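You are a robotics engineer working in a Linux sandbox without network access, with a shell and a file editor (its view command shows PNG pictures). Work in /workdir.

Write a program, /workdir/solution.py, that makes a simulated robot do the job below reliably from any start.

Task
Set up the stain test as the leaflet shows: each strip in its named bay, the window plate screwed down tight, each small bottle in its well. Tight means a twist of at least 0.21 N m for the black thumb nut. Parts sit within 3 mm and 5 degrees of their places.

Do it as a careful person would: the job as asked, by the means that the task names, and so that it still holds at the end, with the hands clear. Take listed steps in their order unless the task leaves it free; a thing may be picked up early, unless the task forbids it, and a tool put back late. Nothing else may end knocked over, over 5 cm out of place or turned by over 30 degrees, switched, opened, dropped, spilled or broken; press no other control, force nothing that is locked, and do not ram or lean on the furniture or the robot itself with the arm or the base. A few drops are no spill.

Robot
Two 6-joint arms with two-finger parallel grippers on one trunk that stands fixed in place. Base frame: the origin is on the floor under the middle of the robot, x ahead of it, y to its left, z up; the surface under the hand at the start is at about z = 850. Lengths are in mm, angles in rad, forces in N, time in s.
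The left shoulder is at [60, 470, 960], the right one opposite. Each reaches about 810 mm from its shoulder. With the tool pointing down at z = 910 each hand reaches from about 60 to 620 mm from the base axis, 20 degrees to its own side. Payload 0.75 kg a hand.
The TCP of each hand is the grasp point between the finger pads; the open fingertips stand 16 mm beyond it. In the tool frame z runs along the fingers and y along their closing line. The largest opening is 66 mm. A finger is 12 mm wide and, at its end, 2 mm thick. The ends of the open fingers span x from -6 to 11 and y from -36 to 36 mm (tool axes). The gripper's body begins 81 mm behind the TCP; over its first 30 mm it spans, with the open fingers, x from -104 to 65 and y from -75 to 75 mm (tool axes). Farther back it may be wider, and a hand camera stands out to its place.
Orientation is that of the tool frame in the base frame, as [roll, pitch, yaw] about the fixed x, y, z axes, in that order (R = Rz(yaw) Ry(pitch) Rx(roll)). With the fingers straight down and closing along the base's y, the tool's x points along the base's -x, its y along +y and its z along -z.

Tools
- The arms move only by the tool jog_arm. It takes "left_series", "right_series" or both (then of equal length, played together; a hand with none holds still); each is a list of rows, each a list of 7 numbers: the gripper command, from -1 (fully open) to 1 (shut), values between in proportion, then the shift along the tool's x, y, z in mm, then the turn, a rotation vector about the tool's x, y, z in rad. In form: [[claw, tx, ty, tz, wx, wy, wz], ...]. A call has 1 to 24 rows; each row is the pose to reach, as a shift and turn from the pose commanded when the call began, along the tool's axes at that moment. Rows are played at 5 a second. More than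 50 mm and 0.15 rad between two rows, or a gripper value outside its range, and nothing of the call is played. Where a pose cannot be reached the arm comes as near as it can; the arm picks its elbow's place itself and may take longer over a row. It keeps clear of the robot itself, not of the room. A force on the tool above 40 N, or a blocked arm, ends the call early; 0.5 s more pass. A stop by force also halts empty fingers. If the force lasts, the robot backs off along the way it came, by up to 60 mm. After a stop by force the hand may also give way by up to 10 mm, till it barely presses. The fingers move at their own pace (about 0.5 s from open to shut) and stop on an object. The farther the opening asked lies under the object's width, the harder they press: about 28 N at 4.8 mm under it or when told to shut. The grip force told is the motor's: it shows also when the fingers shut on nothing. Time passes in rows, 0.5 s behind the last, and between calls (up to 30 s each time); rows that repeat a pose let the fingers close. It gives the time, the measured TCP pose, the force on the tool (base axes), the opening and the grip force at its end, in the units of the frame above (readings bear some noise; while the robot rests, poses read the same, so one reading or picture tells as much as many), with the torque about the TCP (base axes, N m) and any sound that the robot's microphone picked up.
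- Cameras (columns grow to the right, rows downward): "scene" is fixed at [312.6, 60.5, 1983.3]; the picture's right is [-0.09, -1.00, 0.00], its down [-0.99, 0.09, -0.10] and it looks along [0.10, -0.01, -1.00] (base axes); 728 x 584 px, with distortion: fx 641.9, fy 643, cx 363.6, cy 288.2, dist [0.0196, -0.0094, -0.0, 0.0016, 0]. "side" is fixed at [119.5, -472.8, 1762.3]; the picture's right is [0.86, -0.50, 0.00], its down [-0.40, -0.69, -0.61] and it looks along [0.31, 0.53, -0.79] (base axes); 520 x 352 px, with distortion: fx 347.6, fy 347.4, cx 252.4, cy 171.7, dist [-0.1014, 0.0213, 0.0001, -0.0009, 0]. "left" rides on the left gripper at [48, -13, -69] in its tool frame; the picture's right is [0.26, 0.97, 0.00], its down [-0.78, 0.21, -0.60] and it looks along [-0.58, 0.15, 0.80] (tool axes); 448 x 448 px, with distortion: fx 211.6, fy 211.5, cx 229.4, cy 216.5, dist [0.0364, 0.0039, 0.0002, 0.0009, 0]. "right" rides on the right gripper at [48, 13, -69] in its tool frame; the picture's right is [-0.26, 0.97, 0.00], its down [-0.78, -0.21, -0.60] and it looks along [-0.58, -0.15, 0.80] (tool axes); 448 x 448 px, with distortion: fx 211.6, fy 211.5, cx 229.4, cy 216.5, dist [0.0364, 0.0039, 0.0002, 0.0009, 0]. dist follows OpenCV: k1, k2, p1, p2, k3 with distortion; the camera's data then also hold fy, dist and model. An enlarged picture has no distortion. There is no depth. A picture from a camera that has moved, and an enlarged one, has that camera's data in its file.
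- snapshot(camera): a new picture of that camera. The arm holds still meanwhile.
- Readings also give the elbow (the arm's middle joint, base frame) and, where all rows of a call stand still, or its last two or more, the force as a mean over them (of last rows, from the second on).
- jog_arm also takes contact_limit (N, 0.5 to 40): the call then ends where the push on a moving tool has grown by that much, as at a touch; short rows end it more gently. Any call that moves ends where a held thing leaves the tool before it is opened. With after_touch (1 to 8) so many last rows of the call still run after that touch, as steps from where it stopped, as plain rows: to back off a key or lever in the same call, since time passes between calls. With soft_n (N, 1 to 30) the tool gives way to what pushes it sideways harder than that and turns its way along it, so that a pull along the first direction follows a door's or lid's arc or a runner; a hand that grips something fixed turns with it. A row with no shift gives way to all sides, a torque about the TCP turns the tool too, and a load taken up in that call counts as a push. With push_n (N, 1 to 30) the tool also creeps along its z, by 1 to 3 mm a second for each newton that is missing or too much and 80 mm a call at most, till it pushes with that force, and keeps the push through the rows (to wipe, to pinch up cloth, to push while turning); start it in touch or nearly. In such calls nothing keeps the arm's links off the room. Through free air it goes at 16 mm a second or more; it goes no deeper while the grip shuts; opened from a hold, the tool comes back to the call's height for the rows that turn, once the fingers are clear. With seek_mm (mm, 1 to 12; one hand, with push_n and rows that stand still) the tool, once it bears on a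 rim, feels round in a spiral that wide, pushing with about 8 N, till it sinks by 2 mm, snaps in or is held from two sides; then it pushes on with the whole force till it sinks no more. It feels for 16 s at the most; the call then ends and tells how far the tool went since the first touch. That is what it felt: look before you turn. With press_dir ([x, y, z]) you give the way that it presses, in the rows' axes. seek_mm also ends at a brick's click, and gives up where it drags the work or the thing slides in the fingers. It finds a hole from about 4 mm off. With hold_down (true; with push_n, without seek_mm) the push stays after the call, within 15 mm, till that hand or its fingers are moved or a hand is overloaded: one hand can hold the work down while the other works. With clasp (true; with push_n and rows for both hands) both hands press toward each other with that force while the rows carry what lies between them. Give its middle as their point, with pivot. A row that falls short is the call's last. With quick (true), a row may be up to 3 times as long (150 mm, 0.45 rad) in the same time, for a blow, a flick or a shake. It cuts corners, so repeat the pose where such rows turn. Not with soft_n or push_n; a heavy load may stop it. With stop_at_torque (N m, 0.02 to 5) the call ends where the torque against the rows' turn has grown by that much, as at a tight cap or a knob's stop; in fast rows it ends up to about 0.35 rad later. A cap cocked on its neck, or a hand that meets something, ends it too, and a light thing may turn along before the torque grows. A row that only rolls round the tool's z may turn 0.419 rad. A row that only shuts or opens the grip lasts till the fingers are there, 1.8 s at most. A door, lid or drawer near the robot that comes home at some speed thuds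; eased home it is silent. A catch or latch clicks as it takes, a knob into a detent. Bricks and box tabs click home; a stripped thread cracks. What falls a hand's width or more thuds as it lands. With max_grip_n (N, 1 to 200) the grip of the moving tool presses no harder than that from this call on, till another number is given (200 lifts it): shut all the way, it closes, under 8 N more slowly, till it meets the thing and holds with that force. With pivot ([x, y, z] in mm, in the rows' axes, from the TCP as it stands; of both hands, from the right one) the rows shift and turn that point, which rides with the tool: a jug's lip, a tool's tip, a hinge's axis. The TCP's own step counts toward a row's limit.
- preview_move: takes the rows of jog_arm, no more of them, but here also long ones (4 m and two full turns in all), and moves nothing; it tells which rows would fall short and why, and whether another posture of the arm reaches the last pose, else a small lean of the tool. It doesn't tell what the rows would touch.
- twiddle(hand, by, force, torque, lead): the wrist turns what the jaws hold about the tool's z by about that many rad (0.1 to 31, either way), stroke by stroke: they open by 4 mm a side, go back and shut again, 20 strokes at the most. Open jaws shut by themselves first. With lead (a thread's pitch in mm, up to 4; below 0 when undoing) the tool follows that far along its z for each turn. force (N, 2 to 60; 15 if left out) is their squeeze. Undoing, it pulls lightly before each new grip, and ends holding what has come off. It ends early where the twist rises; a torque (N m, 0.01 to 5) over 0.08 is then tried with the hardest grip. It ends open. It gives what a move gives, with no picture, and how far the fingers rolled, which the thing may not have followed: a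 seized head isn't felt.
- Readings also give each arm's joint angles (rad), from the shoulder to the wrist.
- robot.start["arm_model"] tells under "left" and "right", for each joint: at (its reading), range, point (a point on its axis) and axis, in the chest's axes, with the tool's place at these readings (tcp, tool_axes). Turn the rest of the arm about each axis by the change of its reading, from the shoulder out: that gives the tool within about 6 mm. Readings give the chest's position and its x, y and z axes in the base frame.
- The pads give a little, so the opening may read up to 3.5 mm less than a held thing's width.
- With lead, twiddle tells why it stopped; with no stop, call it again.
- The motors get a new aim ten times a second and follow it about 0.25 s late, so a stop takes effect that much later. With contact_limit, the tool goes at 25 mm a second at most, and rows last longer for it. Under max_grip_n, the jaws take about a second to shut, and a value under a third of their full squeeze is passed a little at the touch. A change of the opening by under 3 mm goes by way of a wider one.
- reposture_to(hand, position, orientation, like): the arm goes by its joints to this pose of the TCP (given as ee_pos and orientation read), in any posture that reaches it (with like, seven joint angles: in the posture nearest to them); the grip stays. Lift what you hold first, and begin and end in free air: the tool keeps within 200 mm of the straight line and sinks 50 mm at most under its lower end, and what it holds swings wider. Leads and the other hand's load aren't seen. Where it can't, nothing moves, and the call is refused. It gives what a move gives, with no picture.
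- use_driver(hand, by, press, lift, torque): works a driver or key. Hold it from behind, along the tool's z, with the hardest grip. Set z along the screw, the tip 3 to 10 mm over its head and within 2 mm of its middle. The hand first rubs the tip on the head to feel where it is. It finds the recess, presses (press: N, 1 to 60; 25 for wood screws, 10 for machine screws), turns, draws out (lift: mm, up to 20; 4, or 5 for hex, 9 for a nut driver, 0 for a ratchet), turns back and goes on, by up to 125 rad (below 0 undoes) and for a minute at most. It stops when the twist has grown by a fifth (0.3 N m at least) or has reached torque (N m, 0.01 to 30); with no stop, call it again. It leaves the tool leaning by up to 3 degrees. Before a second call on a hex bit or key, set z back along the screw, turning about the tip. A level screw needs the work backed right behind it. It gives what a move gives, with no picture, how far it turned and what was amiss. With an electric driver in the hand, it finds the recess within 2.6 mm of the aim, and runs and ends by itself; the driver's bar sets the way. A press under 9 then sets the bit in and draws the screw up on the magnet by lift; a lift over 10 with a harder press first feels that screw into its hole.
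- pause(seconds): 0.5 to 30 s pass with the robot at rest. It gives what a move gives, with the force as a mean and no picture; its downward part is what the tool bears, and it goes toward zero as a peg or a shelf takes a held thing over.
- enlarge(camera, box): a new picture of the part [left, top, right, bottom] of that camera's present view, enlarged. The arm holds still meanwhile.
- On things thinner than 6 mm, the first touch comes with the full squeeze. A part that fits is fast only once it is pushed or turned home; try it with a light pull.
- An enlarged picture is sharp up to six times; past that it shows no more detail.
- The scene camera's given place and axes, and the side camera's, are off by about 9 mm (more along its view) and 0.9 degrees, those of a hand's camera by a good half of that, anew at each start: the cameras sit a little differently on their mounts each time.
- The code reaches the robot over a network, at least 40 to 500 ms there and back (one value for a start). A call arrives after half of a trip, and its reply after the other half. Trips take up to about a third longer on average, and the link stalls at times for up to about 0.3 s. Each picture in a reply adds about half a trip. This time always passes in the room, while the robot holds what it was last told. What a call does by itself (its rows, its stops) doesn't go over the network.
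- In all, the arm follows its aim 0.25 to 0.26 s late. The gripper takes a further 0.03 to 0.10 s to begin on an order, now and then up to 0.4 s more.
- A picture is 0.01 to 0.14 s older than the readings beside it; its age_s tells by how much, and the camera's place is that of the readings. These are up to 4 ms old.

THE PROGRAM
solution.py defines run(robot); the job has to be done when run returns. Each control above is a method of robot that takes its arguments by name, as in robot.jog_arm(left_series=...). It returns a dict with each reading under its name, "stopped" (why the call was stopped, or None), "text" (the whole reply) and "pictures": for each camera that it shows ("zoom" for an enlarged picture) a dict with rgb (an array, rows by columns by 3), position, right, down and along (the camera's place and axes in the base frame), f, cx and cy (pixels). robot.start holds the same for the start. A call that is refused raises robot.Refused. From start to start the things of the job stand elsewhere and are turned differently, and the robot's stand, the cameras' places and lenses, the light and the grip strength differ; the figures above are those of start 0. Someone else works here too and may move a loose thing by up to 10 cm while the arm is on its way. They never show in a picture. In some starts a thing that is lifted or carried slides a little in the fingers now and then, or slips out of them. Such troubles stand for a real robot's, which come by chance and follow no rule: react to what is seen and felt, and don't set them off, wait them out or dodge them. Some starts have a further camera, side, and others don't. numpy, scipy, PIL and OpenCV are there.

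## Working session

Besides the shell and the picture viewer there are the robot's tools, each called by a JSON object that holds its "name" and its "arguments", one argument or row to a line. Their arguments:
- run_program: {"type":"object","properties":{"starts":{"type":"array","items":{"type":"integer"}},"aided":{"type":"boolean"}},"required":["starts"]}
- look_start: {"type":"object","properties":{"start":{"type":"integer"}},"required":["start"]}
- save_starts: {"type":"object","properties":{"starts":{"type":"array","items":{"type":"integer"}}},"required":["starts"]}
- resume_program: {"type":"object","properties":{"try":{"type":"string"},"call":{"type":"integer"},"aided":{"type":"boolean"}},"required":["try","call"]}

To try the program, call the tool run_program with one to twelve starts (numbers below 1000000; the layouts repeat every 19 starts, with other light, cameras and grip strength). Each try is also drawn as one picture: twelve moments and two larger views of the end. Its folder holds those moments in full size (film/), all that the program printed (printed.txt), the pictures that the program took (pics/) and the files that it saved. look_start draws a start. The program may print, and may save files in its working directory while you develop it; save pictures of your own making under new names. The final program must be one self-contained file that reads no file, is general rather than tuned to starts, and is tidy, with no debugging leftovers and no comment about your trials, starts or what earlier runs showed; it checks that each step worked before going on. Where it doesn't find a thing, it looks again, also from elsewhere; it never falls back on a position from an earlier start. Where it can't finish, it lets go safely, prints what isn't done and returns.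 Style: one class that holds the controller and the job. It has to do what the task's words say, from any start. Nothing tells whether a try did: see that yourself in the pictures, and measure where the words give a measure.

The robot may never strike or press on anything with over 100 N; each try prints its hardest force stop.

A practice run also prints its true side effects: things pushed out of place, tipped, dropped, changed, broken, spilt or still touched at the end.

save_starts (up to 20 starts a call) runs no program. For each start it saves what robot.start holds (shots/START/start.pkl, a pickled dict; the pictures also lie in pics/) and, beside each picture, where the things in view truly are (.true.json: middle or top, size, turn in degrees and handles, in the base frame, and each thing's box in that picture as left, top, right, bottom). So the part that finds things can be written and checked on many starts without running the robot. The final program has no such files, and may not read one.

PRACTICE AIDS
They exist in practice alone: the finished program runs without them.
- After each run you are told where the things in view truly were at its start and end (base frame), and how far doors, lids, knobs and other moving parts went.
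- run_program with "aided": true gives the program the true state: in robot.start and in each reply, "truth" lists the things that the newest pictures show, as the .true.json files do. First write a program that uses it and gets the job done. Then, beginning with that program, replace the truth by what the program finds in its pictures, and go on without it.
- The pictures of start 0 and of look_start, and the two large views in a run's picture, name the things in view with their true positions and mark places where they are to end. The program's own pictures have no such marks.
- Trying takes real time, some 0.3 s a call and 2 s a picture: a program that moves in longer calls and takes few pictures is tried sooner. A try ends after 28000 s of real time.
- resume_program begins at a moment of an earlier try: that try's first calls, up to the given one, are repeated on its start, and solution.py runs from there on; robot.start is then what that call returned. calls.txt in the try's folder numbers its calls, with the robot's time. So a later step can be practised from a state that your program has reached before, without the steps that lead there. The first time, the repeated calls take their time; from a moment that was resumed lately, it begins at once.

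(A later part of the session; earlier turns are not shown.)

```bash
cd /workdir && cat src/h0_head.py src/h1_move.py src/h2_see.py
```

```text
# ---------------------------------------------------------------- the controller and the job

# For each joint: half the band in which friction holds it, the least step worth making, the size of a free step
# (rad), its stiffness (N mm a rad) and how far a radian of it moves the hand (mm).
BAND = np.array([2.5, 19, 5, 1.5, 1.5, 1]) / 1000
SLACK = np.array([0.8, 2.5, 3, 1.5, 1.5, 2]) / 1000
EASE = np.array([10, 6, 8, 15, 15, 20]) / 1000
STIFFNESS = np.array([80, 100, 220, 12, 35, 10]) * 1000.0
LEVERS = np.array([650, 650, 500, 300, 300, 280])
PARKED = {hand: np.array([-1.6 * side, -0.47, 1.87, 0, 1.72, 0]) for hand, side in SIDE.items()}
ON_TABLE, STANDING = spread([3, 3, 0.3], [0.2, 0.2, 2]), spread([0.5, 0.5, 0.01], [0.01, 0.01, 0.15])


class Setback(Exception):
    """A step did not go as planned."""


class Blocked(Setback):
    """No arm can get at a thing."""


class StainTest:
    def __init__(self, robot):
        self.robot, self.reading = robot, robot.start
        self.arms = [self.new_arm(hand) for hand in HANDS]
        self.plank, self.rest = make_thing("plank", plank_shape()), make_thing("plate rest", rest_shape())
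        self.plate = make_thing("window plate", plate_shape(), 2, low=-2.5, offsets=(-12, 0, 12))
        self.strips = [make_thing(f"{material} strip", strip_shape(material), 2, low=9, offsets=(-28, -14, 0, 14, 28),
                                  rolls=(0, -8, 8, -15, 15)) for material in BAYS]
        self.nuts = [make_thing("thumb nut", nut_shape(), 10, low=5, most_lean=45) for _ in range(2)]
        self.bottles = [make_thing(f"{sauce} bottle", bottle_shape(colour), 24, low=58, most_lean=70)
                        for sauce, colour in zip(("ketchup", "mustard"), WELLS)]
        self.loose = [self.plate, *self.bottles, *self.strips, *self.nuts]
        self.plate.place = flat(0, 0, STRIP_TOP, np.pi / 2)
        for strip, y in zip(self.strips, BAYS.values()):
            strip.place = flat(0, y, BAY_FLOOR)
        for bottle, at in zip(self.bottles, WELLS.values()):
            bottle.place = flat(*at, PLANK_TOP)
        for things, depth, allowance, let_fall in ((self.strips, 4, 2.5, 0), ([self.plate], 17, 9, 5), (self.nuts, 7, 3.5, 0), (self.bottles, 16, 6, 0)):
            for t in things: t.depth, t.allowance, t.let_fall = depth, allowance, let_fall
        self.bench, self.bare, self.camera_fixes = [], None, {}
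        self.random = np.random.default_rng(0)

    def new_arm(self, hand):
        """What is known of an arm; the fingers in its first picture tell where its camera really sits."""
        q, view = self.joints(hand), make_view(self.reading["pictures"][hand])
        given = view.pose = inv(forward(hand, q)) @ view.pose
        fingers = finger_shape(self.reading[hand + "_gripper_width"])
        found = fit([view], [(fingers, np.eye(4))], [], given[:3, 3], spread(4.5, 0.35))
        return Record(hand=hand, errors=np.zeros(30), cov=np.diag(ERROR_SPREAD ** 2), seen_at=q, given_mount=given,
                      mount=inv(found.D) @ given, aim=forward(hand, q), bias=np.array([0, -20, -2, 0, 0, 0]) / 1000,
                      grip=-1.0, load=None, in_hand=None)

    # ------------------------------------------------------------ readings

    def call(self, name, **arguments):
        try:
            reply = getattr(self.robot, name)(**arguments)
        except self.robot.Refused as refusal:
            raise Setback(f"the robot refused {name}: {refusal}") from None
        if "left_ee_pos" in reply:
            self.reading = reply
        return reply

    def joints(self, hand):
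        """The motors' angles, from the tool's pose, which is read more finely than they are."""
        R = Rotation.from_euler("xyz", self.reading[hand + "_orientation"]).as_matrix()
        return inverse(hand, frame(R, self.reading[hand + "_ee_pos"]))

    def tool(self, arm):
        return true_tool(arm, self.joints(arm.hand))

    def opening(self, arm):
        return self.reading[arm.hand + "_gripper_width"]

    def lead(self, arm):
        """How far the joints' aims lie ahead of the joints."""
        return inverse(arm.hand, arm.aim) - self.joints(arm.hand)

    def holder(self, thing):
        return next((arm for arm in self.arms if arm.load is thing), None)

    def pose_of(self, thing):
        arm = self.holder(thing)
        return self.tool(arm) @ arm.in_hand if arm else thing.pose

    def known(self, *but):
        things = [self.plank, self.rest, *self.loose]
        return [t for t in things if t.pose is not None and not any(t is other for other in but)]

    # ------------------------------------------------------------ moving

    def send(self, arm, aims, hold=1, **options):
        """Plays the tool's aims as rows. Tells whether a stop on torque ended them; other stops are setbacks."""
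        rows, last = [], arm.aim
        for aim in aims:
            step = gap(last, aim)
            n = int(max(norm(step[:3]) / 48, norm(step[3:]) / 0.145)) + 1
            rows += [blend(last, aim, (i + 1) / n) for i in range(n)]
            last = aim
        rows += [last] * hold
        while rows:
            count = 24 if len(rows) <= 24 else 20
            part, rows = rows[:count], rows[count:]
            series = [np.r_[arm.grip, T[:3, 3], rot_log(T[:3, :3])].tolist() for T in inv(arm.aim) @ part]
            stopped = self.call("jog_arm", **{arm.hand + "_series": series}, **options)["stopped"]
            arm.aim = forward(arm.hand, self.joints(arm.hand)) if stopped else part[-1]
            if stopped and "stop_at_torque" in options and "torque" in stopped:
                return True
            if stopped:
                raise Setback(f"the {arm.hand} arm was stopped: {stopped}")
        return False

    def anchor(self, arm):
        """Sets the arm's aim anew where it stands, so that the program and the robot agree on it."""
        aim = forward(arm.hand, self.joints(arm.hand) + arm.bias)
        self.call("reposture_to", hand=arm.hand, position=aim[:3, 3].tolist(),
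                  orientation=Rotation.from_matrix(aim[:3, :3]).as_euler("xyz").tolist(),
                  like=list(self.reading[arm.hand + "_joint angles"]))
        arm.aim = aim

    def grip(self, arm, opening, **options):
        arm.grip = float(np.clip(1 - 2 * opening / OPENING, -1, 1))
        self.send(arm, [], hold=3, **options)

    def swing(self, arm, postures):
        """Goes by the joints through postures."""
        aims, last, q = [], inverse(arm.hand, arm.aim), self.joints(arm.hand)
        for posture in postures:
            goal = posture + arm.bias + BAND * np.sign(posture - q)
            n = int(np.abs((goal - last) * LEVERS).max() / 38) + 1
            aims += list(forward(arm.hand, np.linspace(last, goal, n + 1)[[*range(1, n + 1), n]]))
            last, q = goal, posture
        self.send(arm, aims)
        if np.abs(self.lead(arm) - arm.bias).max() > 0.08:
            raise Setback(f"the {arm.hand} arm did not get where it was sent")

    def line(self, arm, *poses, step=8, push=None, **options):
        """Goes straight through poses, each joint's aim leading it by its friction; with push, bearing with that force."""
        last = q = self.joints(arm.hand)
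        lead, aims, start = self.lead(arm) if push is None else arm.bias, [], self.tool(arm)
        for T in poses:
            d = gap(start, T)
            n = int(max(norm(d[:3]), 200 * norm(d[3:])) / step) + 1
            for goal in motor_angles(arm, np.array([blend(start, T, (i + 1) / n) for i in range(n)])):
                if leeway(goal).min() < -0.1:
                    raise Setback(f"the {arm.hand} arm can't reach that far")
                moves = np.abs(goal - last) > SLACK
                lead, last = np.where(moves, arm.bias + BAND * np.sign(goal - last), lead), np.where(moves, goal, last)
                if push is None:
                    aims.append(last + lead)
                else:
                    lead[1], last = arm.bias[1] + BAND[1], goal
                    aims.append(last + lead + jacobian(arm.hand, goal)[:3].T @ push / STIFFNESS)
            start = T
        tight = self.send(arm, forward(arm.hand, np.array(aims)), **options)
        if push is None:
            self.learn(arm, lead, last != q)
        return tight

    def learn(self, arm, expected, moved):
        """Corrects each joint's bias from where it came to rest in free air."""
        lead, at_edge = self.lead(arm), np.abs(expected - arm.bias) > 0.95 * BAND
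        bias = arm.bias + 0.7 * np.where(at_edge & moved, lead - expected, 0)
        arm.bias = np.clip(np.clip(bias, lead - 1.3 * BAND - 0.002, lead + 1.3 * BAND + 0.002), -0.06, 0.06)

    def settle(self, arm, T, mm=1.0, deg=0.5, tries=3, step=10):
        """Goes straight to T and trims the joints till the tool is that near it."""
        self.line(arm, T, step=step)
        scale = np.array([mm, mm, max(mm, 2), max(deg, 1) * DEG, max(deg, 1) * DEG, deg * DEG])
        for _ in range(tries):
            q, miss = self.joints(arm.hand), gap(self.tool(arm), T) / scale
            if np.abs(miss).max() < 1:
                break
            J = jacobian(arm.hand, q) / scale[:, None]
            change = np.linalg.solve(J.T @ J + np.diag(1 / EASE ** 2), J.T @ miss)
            moves, lead = np.abs(change) > SLACK, arm.bias + BAND * np.sign(change)
            self.send(arm, [forward(arm.hand, q + np.where(moves, change + lead, self.lead(arm)))])
            self.learn(arm, lead, moves)

    def raised(self, arm, T, height):
        """The pose above T from which the shoulder alone brings the tool down to it."""
        q = motor_angles(arm, T)
        q[1] += height / jacobian(arm.hand, q)[2, 1]
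        return true_tool(arm, q)

    def rise(self, arm, height=RISE):
        """Lifts the tool straight up, as far as the arm reaches."""
        T = self.tool(arm)
        up = shifted(T, height * UP)
        if leeway(motor_angles(arm, up)).min() < 0:
            up = self.raised(arm, T, height)
        lead = np.where(np.arange(6) == 1, arm.bias - BAND, self.lead(arm))
        self.send(arm, [forward(arm.hand, self.joints(arm.hand) + lead)])
        self.line(arm, up, step=12)

    def obstacles(self, arm, *but, margin=0.0):
        """What an arm has to keep clear of: shapes, poses and margins."""
        other = next(a for a in self.arms if a is not arm)
        centres, radii = arm_balls(other, self.joints(other.hand)[None], self.tool(other)[None], OPENING)
        bodies = self.bench + [(block((centres[0] - radii[:, None]).min(0), (centres[0] + radii[:, None]).max(0)), np.eye(4))]
        bodies += [(block(at - [80, 80, 200], at + [80, 80, 40]), np.eye(4)) for at in SHOULDER.values()]
        return ([(shape, pose, margin) for shape, pose in bodies]
                + [(t.shape, t.pose, margin + (0 if t.mounted or t is self.plank else 3))
                   for t in self.known(arm.load, *but)])

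    def detours(self, start, goal):
        """Ways between two postures, as lists of postures between them, the shorter ones first."""
        def lifted(q, by, scatter=0.0):
            q = q + by * np.array([0, -1.2, 0.5, 0, 0.7, 0]) + scatter * self.random.normal(size=6) * [1, 0.5, 1, 1, 1, 1]
            return np.clip(q, JOINT_LOW + 0.05, JOINT_HIGH - 0.05)

        yield []
        for by in (0.08, 0.16, 0.26, 0.4, 0.6):
            yield from ([lifted((start + goal) / 2, by)], [lifted(start, by)], [lifted(goal, by)],
                        [lifted(start, by), lifted(goal, by)])
        for by in np.linspace(0.1, 0.6, 80):
            yield [lifted(q, by * self.random.uniform(0.3, 1), by / 3) for q in (start, (start + goal) / 2, goal)]

    def travel(self, arm, goal):
        """Goes to a posture by a way on which the arm and its load keep their distance from everything."""
        start, effects = self.joints(arm.hand), error_effects(arm, goal)[:3]
        doubt = 2 * np.sqrt(np.linalg.eigvalsh(effects @ arm.cov @ effects.T)[-1])
        obstacles = self.obstacles(arm, margin=max(0.0, doubt - 10))
        load = apply(arm.in_hand, arm.load.outline) if arm.load else np.zeros((0, 3))
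        best, least = None, np.inf
        for between in self.detours(start, goal):
            way = [start, *between, goal]
            q = np.vstack([np.linspace(a, b, int(np.abs((b - a) * LEVERS).max() / 18) + 2) for a, b in zip(way, way[1:])])
            centres, radii = arm_balls(arm, q, true_tool(arm, q), self.opening(arm), load)
            room = gaps(centres, radii, obstacles)
            wanted = np.minimum(22, np.min([room[i] + 0.25 * norm(centres - centres[i], axis=-1) for i in (0, -1)], 0))
            short = (wanted - room).max()
            if short < least:
                best, least = way[1:], short
            if short < 2:
                break
        if least > 12:
            raise Setback(f"no clear way for the {arm.hand} arm")
        self.swing(arm, best)

    def park(self, arm):
        if np.abs(self.joints(arm.hand) - PARKED[arm.hand]).max() > 0.1:
            self.travel(arm, PARKED[arm.hand])

    # ------------------------------------------------------------ seeing

    def backdrop(self, *but):
        """The bodies that may hide a thing or lie behind it in a picture."""
        return ([(t.shape, self.pose_of(t)) for t in self.known(*but)] + self.bench[:2]
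                + [(finger_shape(self.opening(arm)), self.tool(arm)) for arm in self.arms])

    def hand_view(self, arm):
        """A picture from the hand at rest. The arm's local errors grow unsure with the way gone since the last one."""
        for _ in range(4):
            view, q = make_view(self.call("snapshot", camera=arm.hand)["pictures"][arm.hand]), self.joints(arm.hand)
            if norm((forward(arm.hand, q) @ arm.given_mount - view.pose)[:3, 3]) < 1.2:
                break
            self.call("pause", seconds=0.6)
        keep, scale = np.exp(-np.abs((q - arm.seen_at) * LEVERS).sum() / 800), np.ones(30)
        scale[LOCAL], arm.seen_at = keep, q
        arm.errors, arm.cov = arm.errors * scale, arm.cov * np.outer(scale, scale)
        arm.cov[LOCAL, LOCAL] += np.diag(ERROR_SPREAD[LOCAL] ** 2) * (1.05 - keep ** 2)
        view.pose = self.tool(arm) @ arm.mount
        return view

    def relocate(self, thing, pose):
        if thing is self.plank:
            for part in self.loose:
                if part.mounted:
                    part.pose = pose @ inv(thing.pose) @ part.pose
        thing.pose = pose

    def observe(self, arm, view, thing, cov):
        """Fits a thing in the hand's picture, and shares what is amiss between its pose and the arm's errors."""
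        T, centre = self.tool(arm), thing.pose[:3, 3]
        J = move_twist(T[:3, 3], centre) @ error_effects(arm, self.joints(arm.hand))
        both = cov + J @ arm.cov @ J.T
        found = fit([view], [(thing.shape, thing.pose)], self.backdrop(thing), centre, both)
        if found.share < 0.55 or found.count < 15:
            return False
        gain, seen = arm.cov @ J.T @ inv(both), inv(found.D @ thing.pose) @ T
        arm.errors, arm.cov = arm.errors - gain @ found.twist, arm.cov - gain @ (both - found.cov) @ gain.T
        self.relocate(thing, motion(cov @ inv(both) @ found.twist, centre) @ thing.pose)
        arm.errors[LOCAL] += gap(self.tool(arm), thing.pose @ seen)
        view.pose = self.tool(arm) @ arm.mount
        return True

    def see_plank(self, arm):
        view = self.hand_view(arm)
        if not any(self.observe(arm, view, self.plank, scale * STANDING) for scale in (1, 400)):
            raise Setback("the plank is not where it was")
        return view

    def see_load(self, arm, view):
        """Measures how the load lies between the pads, where it can only slide and pivot."""
        T = self.tool(arm)
        for slide, pivot in ((2, 3), (7, 12)):
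            found = fit([view], [(arm.load.shape, T @ arm.in_hand)], self.backdrop(arm.load), T[:3, 3],
                        turned(spread([slide, 0.15, slide], [0.15, pivot, 0.15]), T[:3, :3]))
            if found.share > 0.6:
                arm.in_hand = inv(T) @ found.D @ T @ arm.in_hand
                return True
        return False

    def viewpoint(self, arm, target, distance, turn=0.0):
        """The easiest posture in which the hand's camera faces target from that far, the hand turned by about turn."""
        away = target - SHOULDER[arm.hand]
        ways = np.array(list(product(np.arange(-45, 46, 15), np.arange(-20, 31, 10)))) * DEG
        T = np.array([frame(rot_z(np.arctan2(away[1], away[0]) + yaw) @ rot([0, -lean, 0]) @ DOWN) for yaw, lean in ways])
        T = shifted(T, target - T[:, :3, :3] @ apply(arm.mount, [0, 0, distance]))
        cost = strain(arm, T) + crowding(arm, T, OPENING, self.obstacles(arm, margin=distance / 10), [0])
        cost += ((ways[:, 0] - turn) / 0.3) ** 2
        if not np.isfinite(cost.min()):
            return self.viewpoint(arm, target, distance + 40, turn) if distance < 400 else None
        return motor_angles(arm, T[cost.argmin()])

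    def calibrate(self, arm):
        """Learns an arm's errors from three looks at the plank."""
        for y, distance, turn in ((110, 320, 0), (60, 230, 0.6), (130, 190, -0.6)):
            posture = self.viewpoint(arm, apply(self.plank.pose, [0, SIDE[arm.hand] * y, PLANK_TOP]), distance, turn)
            if posture is None:
                raise Setback(f"the {arm.hand} hand can't get a view of the plank")
            self.travel(arm, posture)
            self.see_plank(arm)
        self.park(arm)

    def guesses(self, view, tint, thing, others):
        """Poses at which a view may show a thing: where it last was, and where its colour lies."""
        if thing.pose is not None and thing is not self.plank:
            yield thing.pose
        marks = marks_of(tint, thing.material)
        if thing is self.plank:
            marks = np.max([marks, marks_of(tint, "red"), marks_of(tint, "yellow"), 0.6 * marks_of(tint, "black")], 0)
        marks, part = marks * ~covered(view, others), thing.shape[0]
        z = TABLE + self.rest.size[2] * (thing is self.plate)
        for _, x, y, yaw in footprints(view, marks, 2 * part.half[:2], z + part.centre[2] + np.array([0, part.half[2]])):
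            yield from (flat(x, y, z, yaw + turn) for turn in ((0, np.pi) if thing is self.plank else (0,)))

    def search(self, view, tint, thing, others):
        """The pose that best explains a thing's colour and outline in a view, or None."""
        cov = spread([6, 6, 15], [0.7, 0.7, 4]) if thing is self.plank else spread([5, 5, 0.1], [0.1, 0.1, 6])
        best, most = None, 0.55
        for pose in self.guesses(view, tint, thing, others):
            found = fit([view], [(thing.shape, pose)], others, pose[:3, 3], cov, tries=2)
            if found.share > most:
                best, most = found.D @ pose, found.share
            if most > 0.82:
                break
        return best

    def fixed_view(self, camera):
        """A picture from a fixed camera, and its tints. The plank tells the first time where the camera really sits."""
        view = make_view(self.call("snapshot", camera=camera)["pictures"][camera])
        view.pose, tint = self.camera_fixes.get(camera, np.eye(4)) @ view.pose, tints(view)
        if camera not in self.camera_fixes:
            seen = self.search(view, tint, self.plank, [])
            if seen is None:
                raise Setback(f"the {camera} camera does not show the plank")
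            if self.plank.pose is None:
                self.plank.pose = flat(*seen[:2, 3], TABLE, yaw_of(seen))
            self.camera_fixes[camera] = self.plank.pose @ inv(seen)
            view.pose = self.camera_fixes[camera] @ view.pose
        if not self.bench:
            self.bench = bench(self.plank.pose, leaflet_offset(view, tint, self.plank.pose))
        return view, tint

    def survey(self):
        """Parks the arms and finds every loose thing from above."""
        for arm in self.arms:
            self.park(arm)
        view, tint = self.fixed_view("scene")
        self.bare = bare_table(view, tint)
        for thing in self.loose:
            if thing.mounted:
                continue
            thing.pose = self.search(view, tint, thing, self.bench[:1] + [(t.shape, t.pose) for t in self.known(thing)])
            if thing.pose is None:
                raise Setback(f"the {thing.name} is not to be seen")
            if thing is self.plate and abs(thing.pose[2, 3] - TABLE - self.rest.size[2]) < 3:
                self.rest.pose = shifted(thing.pose, -self.rest.size[2] * UP)
```

```bash
cd /workdir && cat src/h3_plan.py src/h4_carry.py src/h5_screw.py src/h6_job.py src/z_wrap.py e.py mk.sh lg.sh ed.py
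```

```text
    # ------------------------------------------------------------ planning carries

    def spots(self, thing, near):
        """Poses at which a thing can be set down for a while, at those places on the table that near picks."""
        cells = TABLE_GRID[::7, ::7][self.bare[::7, ::7] > thing.width / 2 + 8]
        yaws = np.arange(24 // len(thing.variants)) * 15 * DEG
        poses = np.array([flat(x, y, TABLE, yaw) for x, y in cells[near(cells)] for yaw in yaws]).reshape(-1, 4, 4)
        points = thing.outline[:, :2] @ np.swapaxes(poses[:, :2, :2], 1, 2) + poses[:, None, :2, 3]
        room = ndimage.map_coordinates(self.bare, np.moveaxis((points - TABLE_GRID[0, 0]) / CELL, -1, 0), order=0)
        return list(poses[room.min(1) > 12])

    def hand_over_spots(self, thing):
        """Where both arms may reach a thing: on the table, or for a strip also on the plate while that waits."""
        spots = self.spots(thing, lambda cells: np.max([norm(cells - at[:2], axis=1) for at in SHOULDER.values()], 0) < 760)
        plate = self.plate.pose
        if thing.material in BAYS and not self.plate.mounted and tilt_of(plate) < 2 * DEG:
            spots += [plate @ flat(x, 0, self.plate.size[2]) for x in range(-75, 76, 15)]
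        return spots

    def finger_room(self, thing, pose):
        """How wide the fingers open for a thing at a pose: on the plank there is little room."""
        return min(OPENING, thing.width + (10 if pose[2, 3] > TABLE + 30 else 22))

    def plan(self, thing, ends, spots=None):
        """The next carry of a thing toward one of the ends, or None. A hard carry is weighed against
        chains of carries in which the thing is set down and taken anew."""
        holder, grasps, grasp_costs, rolls = self.holder(thing), thing.grasps, thing.grasp_costs, thing.rolls
        if holder:
            grasps, grasp_costs, rolls = np.r_[grasps, [inv(holder.in_hand)]], np.r_[grasp_costs, 0], rolls[:0]
        starts = [thing.pose @ motion(np.r_[0, 0, 15 * abs(roll), roll, 0, 0], 12 * UP) for roll in rolls]
        poses, ways = starts + ends + (spots or []), thing.variants[:, None] @ grasps
        nodes = np.split(np.arange(len(poses)), np.cumsum([len(starts), len(ends)]))
        costs = np.array([[work_strain(arm, pose @ ways) + grasp_costs / 2 for arm in self.arms] for pose in poses])
        costs[nodes[0]] += (rolls[:, None, None, None] / (7 * DEG)) ** 2
        costs[nodes[1]] *= 1.5
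        obstacles, checked = [self.obstacles(arm, thing) for arm in self.arms], set()
        unchecked = set(nodes[0]) | {nodes[1][0]}
        while unchecked:
            for node, i in product(unchecked, range(2)):
                at, possible = thing.pose if node < len(starts) else poses[node], np.isfinite(costs[node, i])
                if possible.any():
                    costs[node, i][possible] += crowding(self.arms[i], poses[node] @ ways[possible], self.finger_room(thing, at),
                                                         obstacles[i] + [(thing.shape, at, 0)], leave=3 * bool(holder))
            checked |= unchecked
            best = costs.min(2).reshape(len(poses), -1)
            paid = best[nodes[0]].min(0, initial=np.inf)
            if holder:
                paid[(HANDS.index(holder.hand) + 1) * len(grasps) - 1] = 0
            total, carries = cheapest_chain(best, paid, nodes[1], nodes[2])
            unchecked = {node for _, node in carries} - checked if np.isfinite(total) else set()
        if spots is None and total > EXTRA_CARRY + 2 + 3 * bool(holder):
            return self.plan(thing, ends, self.hand_over_spots(thing))
        if not np.isfinite(total):
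            return None
        (way, end), (i, g) = carries[0], divmod(carries[0][0], len(grasps))
        variant = lambda node: thing.variants[costs[node, i, :, g].argmin()]
        carry = Record(arm=self.arms[i], grasp=grasps[g], target=poses[end] @ variant(end), last=len(carries) == 1,
                       total=total, count=len(carries))
        if not holder:
            start = best[nodes[0], way].argmin()
            carry.pose, carry.tool = thing.pose @ variant(start), poses[start] @ variant(start) @ grasps[g]
        return carry

    # ------------------------------------------------------------ taking and placing

    def back_off(self, thing):
        """How far the empty hand comes in along its fingers, so as to start clear of the thing."""
        return max(BACK_OFF, thing.size[2] - 65)

    def take(self, thing, carry):
        """Goes to a thing, looks, grips and lifts it. Tells whether it has it; if not, the carry needs a new plan."""
        arm, thing.pose = carry.arm, carry.pose
        G, opening = inv(thing.pose) @ carry.tool, self.finger_room(thing, thing.pose)
        arm.grip = 1 - 2 * opening / OPENING
        self.travel(arm, motor_angles(arm, standoff(carry.tool, self.back_off(thing))))
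        cov = spread([3, 3, 0.3], [0.2, 0.2, (2, 10, 0.1)[(len(thing.variants) > 2) + (len(thing.variants) > 10)]])
        if not self.observe(arm, self.hand_view(arm), thing, cov):
            raise Setback(f"the {thing.name} is not where it was")
        T = (thing.pose @ G)[None]
        cost = work_strain(arm, T) + crowding(arm, T, opening, self.obstacles(arm, thing), leave=2)
        if not np.isfinite(cost[0]) or norm((T[0] - carry.tool)[:3, 3]) > 20:
            return False
        self.settle(arm, shifted(T[0], RISE * UP), mm=2.5, deg=1.5, tries=2, step=20)
        self.settle(arm, T[0], mm=1.5, deg=0.8, tries=2)
        if not self.observe(arm, self.hand_view(arm), thing, cov):
            raise Setback(f"the {thing.name} has gone from between the fingers")
        if norm(gap(self.tool(arm), thing.pose @ G)[:3]) > 3.5:
            self.settle(arm, thing.pose @ G, mm=1.5, deg=0.8, tries=2)
        self.grip(arm, 0)
        if not -4 < self.opening(arm) - thing.width < 3:
            raise Setback(f"the fingers did not close on the {thing.name}")
        planned = inv(carry.grasp)
        arm.in_hand = motion(gap(planned, inv(self.tool(arm)) @ thing.pose) * [1, 0, 1, 0, 1, 0], planned[:3, 3]) @ planned
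        arm.load = thing
        self.rise(arm, RISE + 10)
        self.see_load(arm, self.hand_view(arm))
        return True

    def release(self, arm):
        """Lets go of the load and lifts the hand off it."""
        thing = arm.load
        thing.pose, arm.load = self.pose_of(thing), None
        self.grip(arm, self.finger_room(thing, thing.pose))
        T = self.tool(arm)
        self.rise(arm)
        self.line(arm, standoff(T, self.back_off(thing)), step=20)

    def hover(self, arm, target):
        """Brings the load above target and looks at the plank and at how the load lies in the fingers."""
        self.travel(arm, motor_angles(arm, standoff(target @ inv(arm.in_hand), 15)))
        self.settle(arm, shifted(target @ inv(arm.in_hand), (RISE - 5) * UP), mm=2, deg=1, tries=1)

    def set_down(self, arm, target):
        """Sets the load down on a level surface for a while."""
        thing = arm.load
        self.hover(arm, target)
        view = self.hand_view(arm)
        self.see_load(arm, view)
        self.observe(arm, view, self.plate if target[2, 3] > TABLE + 5 else self.plank, STANDING)
        T = target @ inv(arm.in_hand)
        self.settle(arm, self.raised(arm, T, 10), mm=2, deg=1, tries=2)
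        self.line(arm, T, push=-2.5 * UP, step=3, hold=2)
        self.release(arm)
        thing.pose = flat(*thing.pose[:2, 3], target[2, 3], yaw_of(thing.pose))

    def misfit(self, thing, pose):
        """How far a thing's base is from its place on the plank: sideways, and upward at its highest corner."""
        local = inv(self.plank.pose @ thing.place) @ pose
        base = thing.corners[thing.corners[:, 2] < 7] * [1, 1, 0]
        return norm(local[:2, 3]), apply(local, base)[:, 2].max()

    def seat_strip(self, arm, target):
        """Dips one corner of a strip into its bay, slides it into the bay's corner and lays it flat."""
        x, y = self.random.choice([-1, 1], 2) if arm.load.tries else (1, 1)
        dipped = motion(np.r_[0, 0, 0, -4 * y, 2 * x, 0] * DEG, np.array([50.0 * x, 25 * y, 0]))
        at = lambda inward, lean=np.eye(4): target @ flat(inward * x, inward * y, 0) @ lean @ inv(arm.in_hand)
        self.settle(arm, self.raised(arm, at(-2.5, dipped), 11), deg=0.4)
        self.line(arm, at(-2.5, dipped), push=-2 * UP, step=3)
        self.line(arm, at(4.5, dipped), at(4.5), at(1), push=-2.5 * UP, step=1.5, hold=0)
        self.line(arm, at(0), push=-5 * UP, step=1.5, hold=2)

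    def lower_into(self, arm, target, depth):
        """Lowers the load by depth past the edge that guides it to target, circling where it catches on that edge."""
        T = target @ inv(arm.in_hand)
        entry = shifted(T, depth * UP)
        self.settle(arm, self.raised(arm, entry, 7), mm=0.7, deg=0.25, tries=4)
        for radius in (0, 1.5, 3):
            circle = [shifted(entry, radius * np.array([np.cos(a), np.sin(a), 0])) for a in np.arange(11) * np.pi / 4]
            self.line(arm, *circle[:11 if radius else 1], push=-2.5 * UP, step=2, hold=2)
            if self.tool(arm)[2, 3] < entry[2, 3] - 3:
                break
        self.line(arm, T, push=-2.5 * UP, step=4, hold=2)

    def mount(self, arm, target):
        """Puts the load in its place on the plank, lets go and checks that it sits there."""
        thing, turn = arm.load, inv(self.plank.pose) @ target
        self.hover(arm, target)
        view = self.see_plank(arm)
        for thing.tries in range(4):
            self.see_load(arm, view)
            target = self.plank.pose @ turn
            if thing.material in BAYS:
                self.seat_strip(arm, target)
            else:
                self.lower_into(arm, target, thing.depth)
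            self.see_load(arm, self.see_plank(arm))
            aside, above = self.misfit(thing, self.pose_of(thing))
            if aside < 2.5 and above < thing.allowance:
                break
            self.rise(arm, thing.depth + 12)
            view = self.see_plank(arm)
        else:
            raise Setback(f"the {thing.name} does not go into its place")
        self.release(arm)
        thing.pose = self.plank.pose @ thing.place @ flat(0, 0, 0, yaw_of(inv(self.plank.pose @ thing.place) @ thing.pose))
        self.check_seat(arm, thing)

    def check_seat(self, arm, thing):
        view = self.see_plank(arm)
        found = fit([view], [(thing.shape, thing.pose)], self.backdrop(thing), thing.pose[:3, 3], spread(2, [3, 3, 1]))
        if found.share < 0.5:
            raise Setback(f"the {thing.name} is not seen in its place")
        aside, above = self.misfit(thing, found.D @ thing.pose)
        thing.mounted = aside < 2.5 and above < 2.8
        if not thing.mounted:
            thing.pose = found.D @ thing.pose

    def carry(self, thing, ends):
        """Takes a thing, or goes on with it, and brings it one carry nearer to one of the ends.

        Gives the last carry, with the thing still in the hand, or None where it was set down on the way."""
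        if not self.holder(thing):
            self.survey()
        for _ in range(4):
            carry = self.plan(thing, ends)
            if carry is None:
                raise Blocked(f"no arm can carry the {thing.name}")
            if self.holder(thing):
                return carry
            for arm in self.arms:
                if arm is not carry.arm:
                    self.park(arm)
            self.take(thing, carry)
        raise Setback(f"the {thing.name} could not be taken")

    def bring(self, thing):
        """Brings a thing to its place on the plank."""
        for _ in range(6):
            if thing.mounted:
                return
            try:
                carry = self.carry(thing, [shifted(self.plank.pose @ thing.place, thing.let_fall * UP)])
            except Blocked:
                self.make_room(thing)
                continue
            if carry.last:
                self.mount(carry.arm, carry.target)
            else:
                self.set_down(carry.arm, carry.target)
        if not thing.mounted:
            raise Setback(f"the {thing.name} does not sit in its place")

    def make_room(self, thing):
        """Moves the tallest close neighbour of a thing that no hand can get at."""
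        away = lambda other: norm((other.pose - thing.pose)[:2, 3])
        near = [other for other in self.loose if other is not thing and not other.mounted and away(other) < 190]
        if not near or self.holder(thing):
            raise Setback(f"no arm can carry the {thing.name}")
        other = min(near, key=lambda other: away(other) - other.size[2] / 2)
        ends = self.spots(other, lambda cells: (norm(cells - thing.pose[:2, 3], axis=1) > 190)
                          & (norm(cells - other.pose[:2, 3], axis=1) < 320))
        carry = self.carry(other, ends)
        self.set_down(carry.arm, carry.target)

    def tighten(self):
        pass

    # ------------------------------------------------------------ the job

    def get_ready(self):
        for arm in self.arms:
            self.anchor(arm)
            q = self.joints(arm.hand)
            self.swing(arm, [np.r_[q[0], PARKED[arm.hand][1:]], PARKED[arm.hand]])
        self.survey()
        for arm in self.arms:
            self.calibrate(arm)

    def bring_nut(self, y):
        """Sets the loose nut that lies nearest to a stud on it."""
        stud = apply(self.plank.pose, [0, y, 0])
        nut = min((n for n in self.nuts if not n.mounted), key=lambda n: norm(n.pose[:3, 3] - stud))
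        nut.place = flat(0, y, STUD_TOP - NUT_DROP)
        self.bring(nut)

    def recover(self):
        """Takes stock after a setback, and lifts the hands away from the work."""
        self.call("pause", seconds=0.5)
        for arm in self.arms:
            if np.abs(self.joints(arm.hand) - PARKED[arm.hand]).max() < 0.1:
                continue
            self.anchor(arm)
            if arm.load and self.opening(arm) < arm.load.width - 6:
                arm.load.pose, arm.load = self.pose_of(arm.load), None
            if not arm.load and self.opening(arm) > 5 and arm.grip > 0.9:
                self.grip(arm, self.opening(arm) + 10)
            self.rise(arm)

    def attempt(self, step, *arguments):
        for tries_left in range(5, -1, -1):
            try:
                return step(*arguments)
            except Setback as setback:
                if not tries_left:
                    raise
                print(f"Trying again: {setback}.")
                self.recover()

    def do_job(self):
        self.get_ready()
        for thing in [*self.strips, self.plate]:
            self.attempt(self.bring, thing)
        for y in (STUD_Y, -STUD_Y):
            self.attempt(self.bring_nut, y)
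        self.attempt(self.tighten)
        for thing in self.bottles:
            self.attempt(self.bring, thing)
        for arm in self.arms:
            self.park(arm)


def run(robot):
    StainTest(robot).do_job()

# ======== development only
import pickle,time,sys
np.set_printoptions(precision=1,suppress=True,linewidth=200)
def fmt(t): return np.r_[t[:3],t[3:]/DEG]
_fit=fit; LAST=[None]
def fit(views,bodies,others,centre,cov,tries=3):
    r=_fit(views,bodies,others,centre,cov,tries); LAST[0]=(r,views[0],[(s,r.D@p) for s,p in bodies],others,views[0].pose.copy()); return r
class Dev(StainTest):
    n=0; truth={}; depth=0
    def say(s,*a): print('#%d t%.0f'%(s.n,s.reading['time']),' '*s.depth,*a)
    def call(s,name,**k):
        r=super().call(name,**k); s.n+=1
        for t in r.get('truth',[]): s.truth[t['name']+('%d'%(t['centre'][2]>900)+'LR'[int(t['centre'][1]<s.plank.pose[1,3])] if 'nut' in t['name'] and s.plank.pose is not None else '')]=t
        x=[l for l in r['text'].split('\n') if not l.startswith(('left_','right_','chest','time','taken','truth')) and 'joints allow' not in l and 'of its own' not in l]
        if x: s.say('   |',' | '.join(x)[:250])
        return r
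    def true(s,t):
        w=t.name.split(); w=w[0] if w[-1] in('strip','bottle') else 'window' if w[-1]=='plate' else w[-1]
        c=[x for k,x in s.truth.items() if w in k]
        if not c or 'stain test plank' not in s.truth: return ''
        p=s.pose_of(t); x=min(c,key=lambda x:norm(np.array(x['centre'])-p[:3,3])); P=s.truth['stain test plank']
        return 'TRUE %s y%d t%d'%((np.array(x['centre'])-[*P['centre'][:2],850]).astype(int).tolist(),x['yaw'],x['tilt'])
    def snap(s,tag,k=1.3):
        r,v,B,O,pose=LAST[0]; keep=v.pose; v.pose=pose
        im=cv2.resize(v.rgb[...,::-1],None,fx=k,fy=k,interpolation=cv2.INTER_CUBIC); t0=time.process_time()
        e=outline_samples(v,B,O,250)
        if len(e.points):
            o,m,_,_=find_edges(v,e,np.eye(4),4)
            for p,oo,mm in zip(project(v,e.points)[0],o,m):
                cv2.circle(im,tuple(int(x) for x in np.round(((p+.5)*k-.5)*16)),18,(0,255,0) if abs(oo)<1.3 and mm>2 else (0,0,255),-1,cv2.LINE_AA,4)
        v.pose=keep; cv2.imwrite('d%03d_%s.jpg'%(s.n,tag.split()[0]),im)
    def res(s): r=LAST[0][0]; return '%s sh%.2f n%d'%(fmt(r.twist),r.share,r.count)
    def observe(s,arm,view,thing,cov):
        ok=super().observe(arm,view,thing,cov); s.say('see',thing.name[:7],s.res(),'' if ok else 'FAIL'); s.snap(thing.name); return ok
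    def see_load(s,arm,view):
        ok=super().see_load(arm,view); s.say('load',s.res(),'' if ok else 'FAIL'); s.snap('load'); return ok
    def search(s,view,tint,thing,others):
        p=super().search(view,tint,thing,others)
        if p is None or thing.pose is None or norm((p-thing.pose)[:3,3])>3: s.say('search',thing.name[:7],None if p is None else (p[:3,3],round(yaw_of(p)/DEG),round(tilt_of(p)/DEG)),'sh%.2f'%LAST[0][0].share)
        return p
    def plan(s,thing,ends,spots=None):
        t0=time.process_time(); c=super().plan(thing,ends,spots)
        if spots is None: s.say('PLAN',thing.name,c and '%s n%d c%.1f lean %.0f off %.0f to %s'%(c.arm.hand,c.count,c.total,(180-tilt_of(c.grasp)/DEG)*np.sign(c.grasp[0,2]),apply(c.grasp,[4.8,0,9])[0],c.target[:3,3]),'%.1fs'%(time.process_time()-t0))
        return c
    def settle(s,arm,T,**k):
        n=s.n; super().settle(arm,T,**k); s.say('settle',s.n-n,fmt(gap(s.tool(arm),T)),'bias',(arm.bias*1000).round().astype(int))
    def swing(s,arm,ps):
        try: super().swing(arm,ps)
        finally: s.say('swing',arm.hand,len(ps),'miss',(1000*(ps[-1]-s.joints(arm.hand))).round().astype(int))
    def grip(s,arm,o,**k):
        super().grip(arm,o,**k); s.say('grip',o,s.opening(arm),s.reading[arm.hand+'_grasp_force'])
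    def misfit(s,t,pose):
        m=super().misfit(t,pose); s.say('MISFIT',t.name[:7],'%.1f %.1f'%m,s.true(t)); return m
    def check_seat(s,arm,t):
        try: super().check_seat(arm,t)
        finally: s.say('SEAT',t.name,t.mounted,s.res()); s.snap('seat')
    def tighten(s):
        s.dump('tighten'); super().tighten()
    def survey(s):
        super().survey(); s.dump('survey')
    def dump(s,tag):
        pickle.dump({k:v for k,v in s.__dict__.items() if k not in('robot','reading')},open('s%03d.pkl'%s.n,'wb')); s.say('STATE',tag)
    @classmethod
    def resumed(c,robot,path):
        s=c.__new__(c); s.__dict__.update(pickle.load(open(path,'rb'))); s.robot,s.reading=robot,robot.start; return s
def run(robot):
    import contextlib,traceback
    with open('log.txt','w',buffering=1) as f, contextlib.redirect_stdout(f):
        try: return experiment(robot)
        except Exception: err=traceback.format_exc(); print(err)
    print('\n'.join(err.split('\n')[-5:]))
def experiment(robot):
    Dev(robot).do_job()
cat src/[a-h]*.py src/z_wrap.py e.py > solution.py; python -m py_compile solution.py
# lg.sh RUN pattern [from] : filtered log
f=$(ls -d runs/$1* | tail -1)/log.txt; grep -E "$2" $f | grep -v '^  ' | cut -c1-${W:-120} | tail -n +${3:-1} | head -${4:-70}; grep -A40 Traceback $f | grep -E 'in [a-z_]+$|^[A-Za-z]+.*:' | sed 's/.*, in /> /' | tr '\n' ' ' | cut -c1-500; echo
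def sub(p,*pairs):
    s=open('src/'+p).read()
    for a,b in zip(pairs[::2],pairs[1::2]):
        assert s.count(a)==1,(p,s.count(a),a)
        s=s.replace(a,b)
    open('src/'+p,'w').write(s)
def cut(p,a,b,new):
    s=open('src/'+p).read(); i=s.index(a); j=s.index(b,i) if b else len(s); open('src/'+p,'w').write(s[:i]+new+s[j:])
```

```bash
cd /workdir && ls runs/018_start13 | grep -v '^d[0-9]' | head -40; ls runs/018_start13/film; cat runs/018_start13/calls.txt | sed -n '600,625p' | cut -c1-160; sh lg.sh 018 'STATE|PLAN|SEAT|Trying' 1 70
```

```text
calls.txt
film
film.png
log.txt
pics
printed.txt
s007.pkl
s022.pkl
s049.pkl
s080.pkl
s113.pkl
s141.pkl
s168.pkl
s195.pkl
s223.pkl
s255.pkl
s282.pkl
s310.pkl
s485.pkl
s534.pkl
s557.pkl
s593.pkl
s619.pkl
s621.pkl
s648.pkl
s672.pkl
solution.py
00_0s.png
01_53s.png
02_120s.png
03_183s.png
04_269s.png
05_386s.png
06_550s.png
07_680s.png
08_812s.png
09_915s.png
10_1174s.png
11_1366s.png
600 926.8 s snapshot
601 928.4 s jog_arm
602 929.6 s jog_arm
603 931.3 s jog_arm
604 931.5 s snapshot
605 935.2 s jog_arm
606 936.5 s jog_arm
607 936.7 s snapshot
608 938.4 s jog_arm
609 939.5 s jog_arm
610 940.6 s jog_arm
611 941.8 s jog_arm
612 943.5 s jog_arm
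613 944.8 s jog_arm
614 945.0 s snapshot
615 947.6 s jog_arm
616 948.8 s jog_arm
617 950.3 s jog_arm
618 951.6 s jog_arm
619 951.8 s snapshot
620 957.0 s jog_arm
621 957.3 s snapshot
622 969.6 s jog_arm
623 971.5 s jog_arm
624 971.9 s snapshot
625 973.7 s jog_arm
#7 t16  STATE survey
#22 t53  STATE survey
#22 t53  PLAN plastic strip left n1 c2.2 lean 10 off -14 to [455.3 116.  891. ] 0.2s
#34 t70  PLAN plastic strip left n1 c0.6 lean 10 off -13 to [455.3 116.  891. ] 0.1s
#47 t94  SEAT plastic strip True [ 0.6 -0.3 -1.  -1.2 -1.3  0. ] sh0.94 n98
#49 t99  STATE survey
#49 t99  PLAN pine strip left n1 c3.0 lean -20 off 0 to [454.9  41.  891. ] 0.2s
#59 t115  PLAN pine strip left n1 c2.0 lean -20 off -1 to [454.9  41.  891. ] 0.1s
#78 t148  SEAT pine strip True [ 0.  -0.1 -2.   1.2 -0.7 -0.1] sh1.00 n65
#80 t154  STATE survey
#80 t154  PLAN composite strip left n1 c10.4 lean 40 off -0 to [454.6 -34.1 891. ] 0.6s
#92 t172  PLAN composite strip left n1 c7.7 lean 40 off 2 to [454.6 -34.1 891. ] 0.0s
#110 t205  SEAT composite strip False [ 2.8  1.  -1.3  3.9 -0.4  0.3] sh0.88 n54
#113 t212  STATE survey
#113 t212  PLAN composite strip right n1 c6.7 lean 25 off -14 to [454.5 -34.  891. ] 0.3s
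#125 t229  PLAN composite strip right n1 c2.0 lean 25 off -13 to [454.5 -34.  891. ] 0.1s
#139 t250  SEAT composite strip False [-0.6  0.   0.7 -0.3  3.   0.5] sh0.88 n95
#141 t255  STATE survey
#141 t255  PLAN composite strip right n1 c4.7 lean 25 off -14 to [454.8 -34.  891. ] 0.3s
#152 t272  PLAN composite strip right n1 c2.1 lean 21 off -14 to [454.8 -34.  891. ] 0.1s
#166 t293  SEAT composite strip False [-0.2  0.6  1.8  0.5  2.2  0.3] sh0.86 n94
#168 t298  STATE survey
#168 t298  PLAN composite strip right n1 c4.8 lean 25 off -14 to [455.6 -33.  891. ] 0.3s
#178 t314  PLAN composite strip right n1 c2.2 lean 22 off -14 to [455.6 -33.  891. ] 0.0s
#193 t336  SEAT composite strip False [ 0.1  0.1  0.4 -0.8  2.8  0.3] sh0.90 n99
#195 t342  STATE survey
#195 t342  PLAN composite strip right n1 c5.2 lean 25 off -14 to [456.2 -32.6 891. ] 0.2s
#207 t359  PLAN composite strip right n1 c2.3 lean 22 off -13 to [456.2 -32.6 891. ] 0.1s
#221 t380  SEAT composite strip False [-0.1  0.5  1.9  0.3  2.3  0.2] sh0.85 n93
#223 t386  STATE survey
#223 t386  PLAN composite strip right n1 c5.1 lean 25 off -14 to [456.9 -32.1 891. ] 0.2s
#234 t403  PLAN composite strip right n1 c2.4 lean 22 off -15 to [456.9 -32.1 891. ] 0.1s
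#249 t424  SEAT composite strip False [-0.1  0.3  1.2  0.7  2.7  0.2] sh0.87 n95
Trying again: the composite strip does not sit in its place.
#255 t435  STATE survey
#255 t435  PLAN composite strip right n1 c5.2 lean 25 off -14 to [457.4 -31.8 891. ] 0.3s
#265 t450  PLAN composite strip right n1 c2.5 lean 23 off -12 to [457.4 -31.8 891. ] 0.0s
#280 t472  SEAT composite strip False [0.1 0.6 1.1 0.2 2.6 0.2] sh0.89 n96
#282 t478  STATE survey
#282 t478  PLAN composite strip right n1 c5.6 lean 35 off 0 to [458.4 -30.7 891. ] 0.2s
#293 t494  PLAN composite strip right n1 c3.2 lean 33 off 0 to [458.4 -30.7 891. ] 0.1s
#308 t515  SEAT composite strip True [-0.5  1.3  1.1  2.8  0.2  0.2] sh0.89 n71
#310 t521  STATE survey
#310 t521  PLAN window plate left n1 c4.4 lean 20 off -0 to [459.1  45.3 921. ] 0.1s
#321 t538  PLAN window plate left n1 c3.6 lean 20 off -1 to [459.1  45.3 921. ] 0.0s
Trying again: the window plate does not go into its place.
#367 t598  PLAN window plate left n1 c4.4 lean 17 off -1 to [460.2  45.6 921. ] 0.0s
Trying again: the window plate does not go into its place.
#413 t654  PLAN window plate left n1 c4.9 lean 16 off -1 to [460.7  45.8 921. ] 0.0s
Trying again: the window plate does not go into its place.
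#460 t713  PLAN window plate left n1 c3.8 lean 22 off -1 to [460.9  46.1 921. ] 0.0s
#483 t740  SEAT window plate False [ 1.   0.8  5.7 -0.5 -0.8 -0. ] sh0.97 n176
#485 t746  STATE survey
#485 t746  PLAN window plate left n1 c6.1 lean 25 off 0 to [461.3  46.2 921. ] 0.1s
#495 t761  PLAN window plate left n1 c3.8 lean 25 off 1 to [461.3  46.2 921. ] 0.0s
#532 t806  SEAT window plate True [ 0.1  1.9 -1.2 -0.1  0.7 -0. ] sh0.98 n167
#534 t811  STATE survey
#534 t811  PLAN thumb nut right n2 c8.2 lean 0 off 0 to [254.  -6. 850.] 3.2s
#546 t832  PLAN thumb nut right n2 c9.4 lean 0 off -1 to [254.  15. 850.] 3.8s
#557 t858  STATE survey
#557 t858  PLAN thumb nut left n1 c0.7 lean 0 off 0 to [461.  171.4 931. ] 0.2s
#568 t874  PLAN thumb nut left n1 c0.4 lean -0 off -1 to [461.  171.4 931. ] 0.1s
#591 t910  SEAT thumb nut True [-0.2  0.3  0.4 -0.1 -0.2 -0.1] sh1.00 n42
#593 t915  STATE survey
#593 t915  PLAN thumb nut right n1 c2.1 lean 15 off 0 to [462.4 -77.8 931. ] 0.1s
#604 t931  PLAN thumb nut right n1 c1.3 lean 15 off -0 to [462.4 -77.8 931. ] 0.0s
#619 t952  SEAT thumb nut True [ 0.1  0.7 -1.   0.2  0.1  0.3] sh0.94 n50
#619 t952  STATE tighten
#621 t957  STATE survey
#621 t957  PLAN ketchup bottle right n2 c11.5 lean 10 off 0 to [275.  -6. 850.] 7.2s
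```

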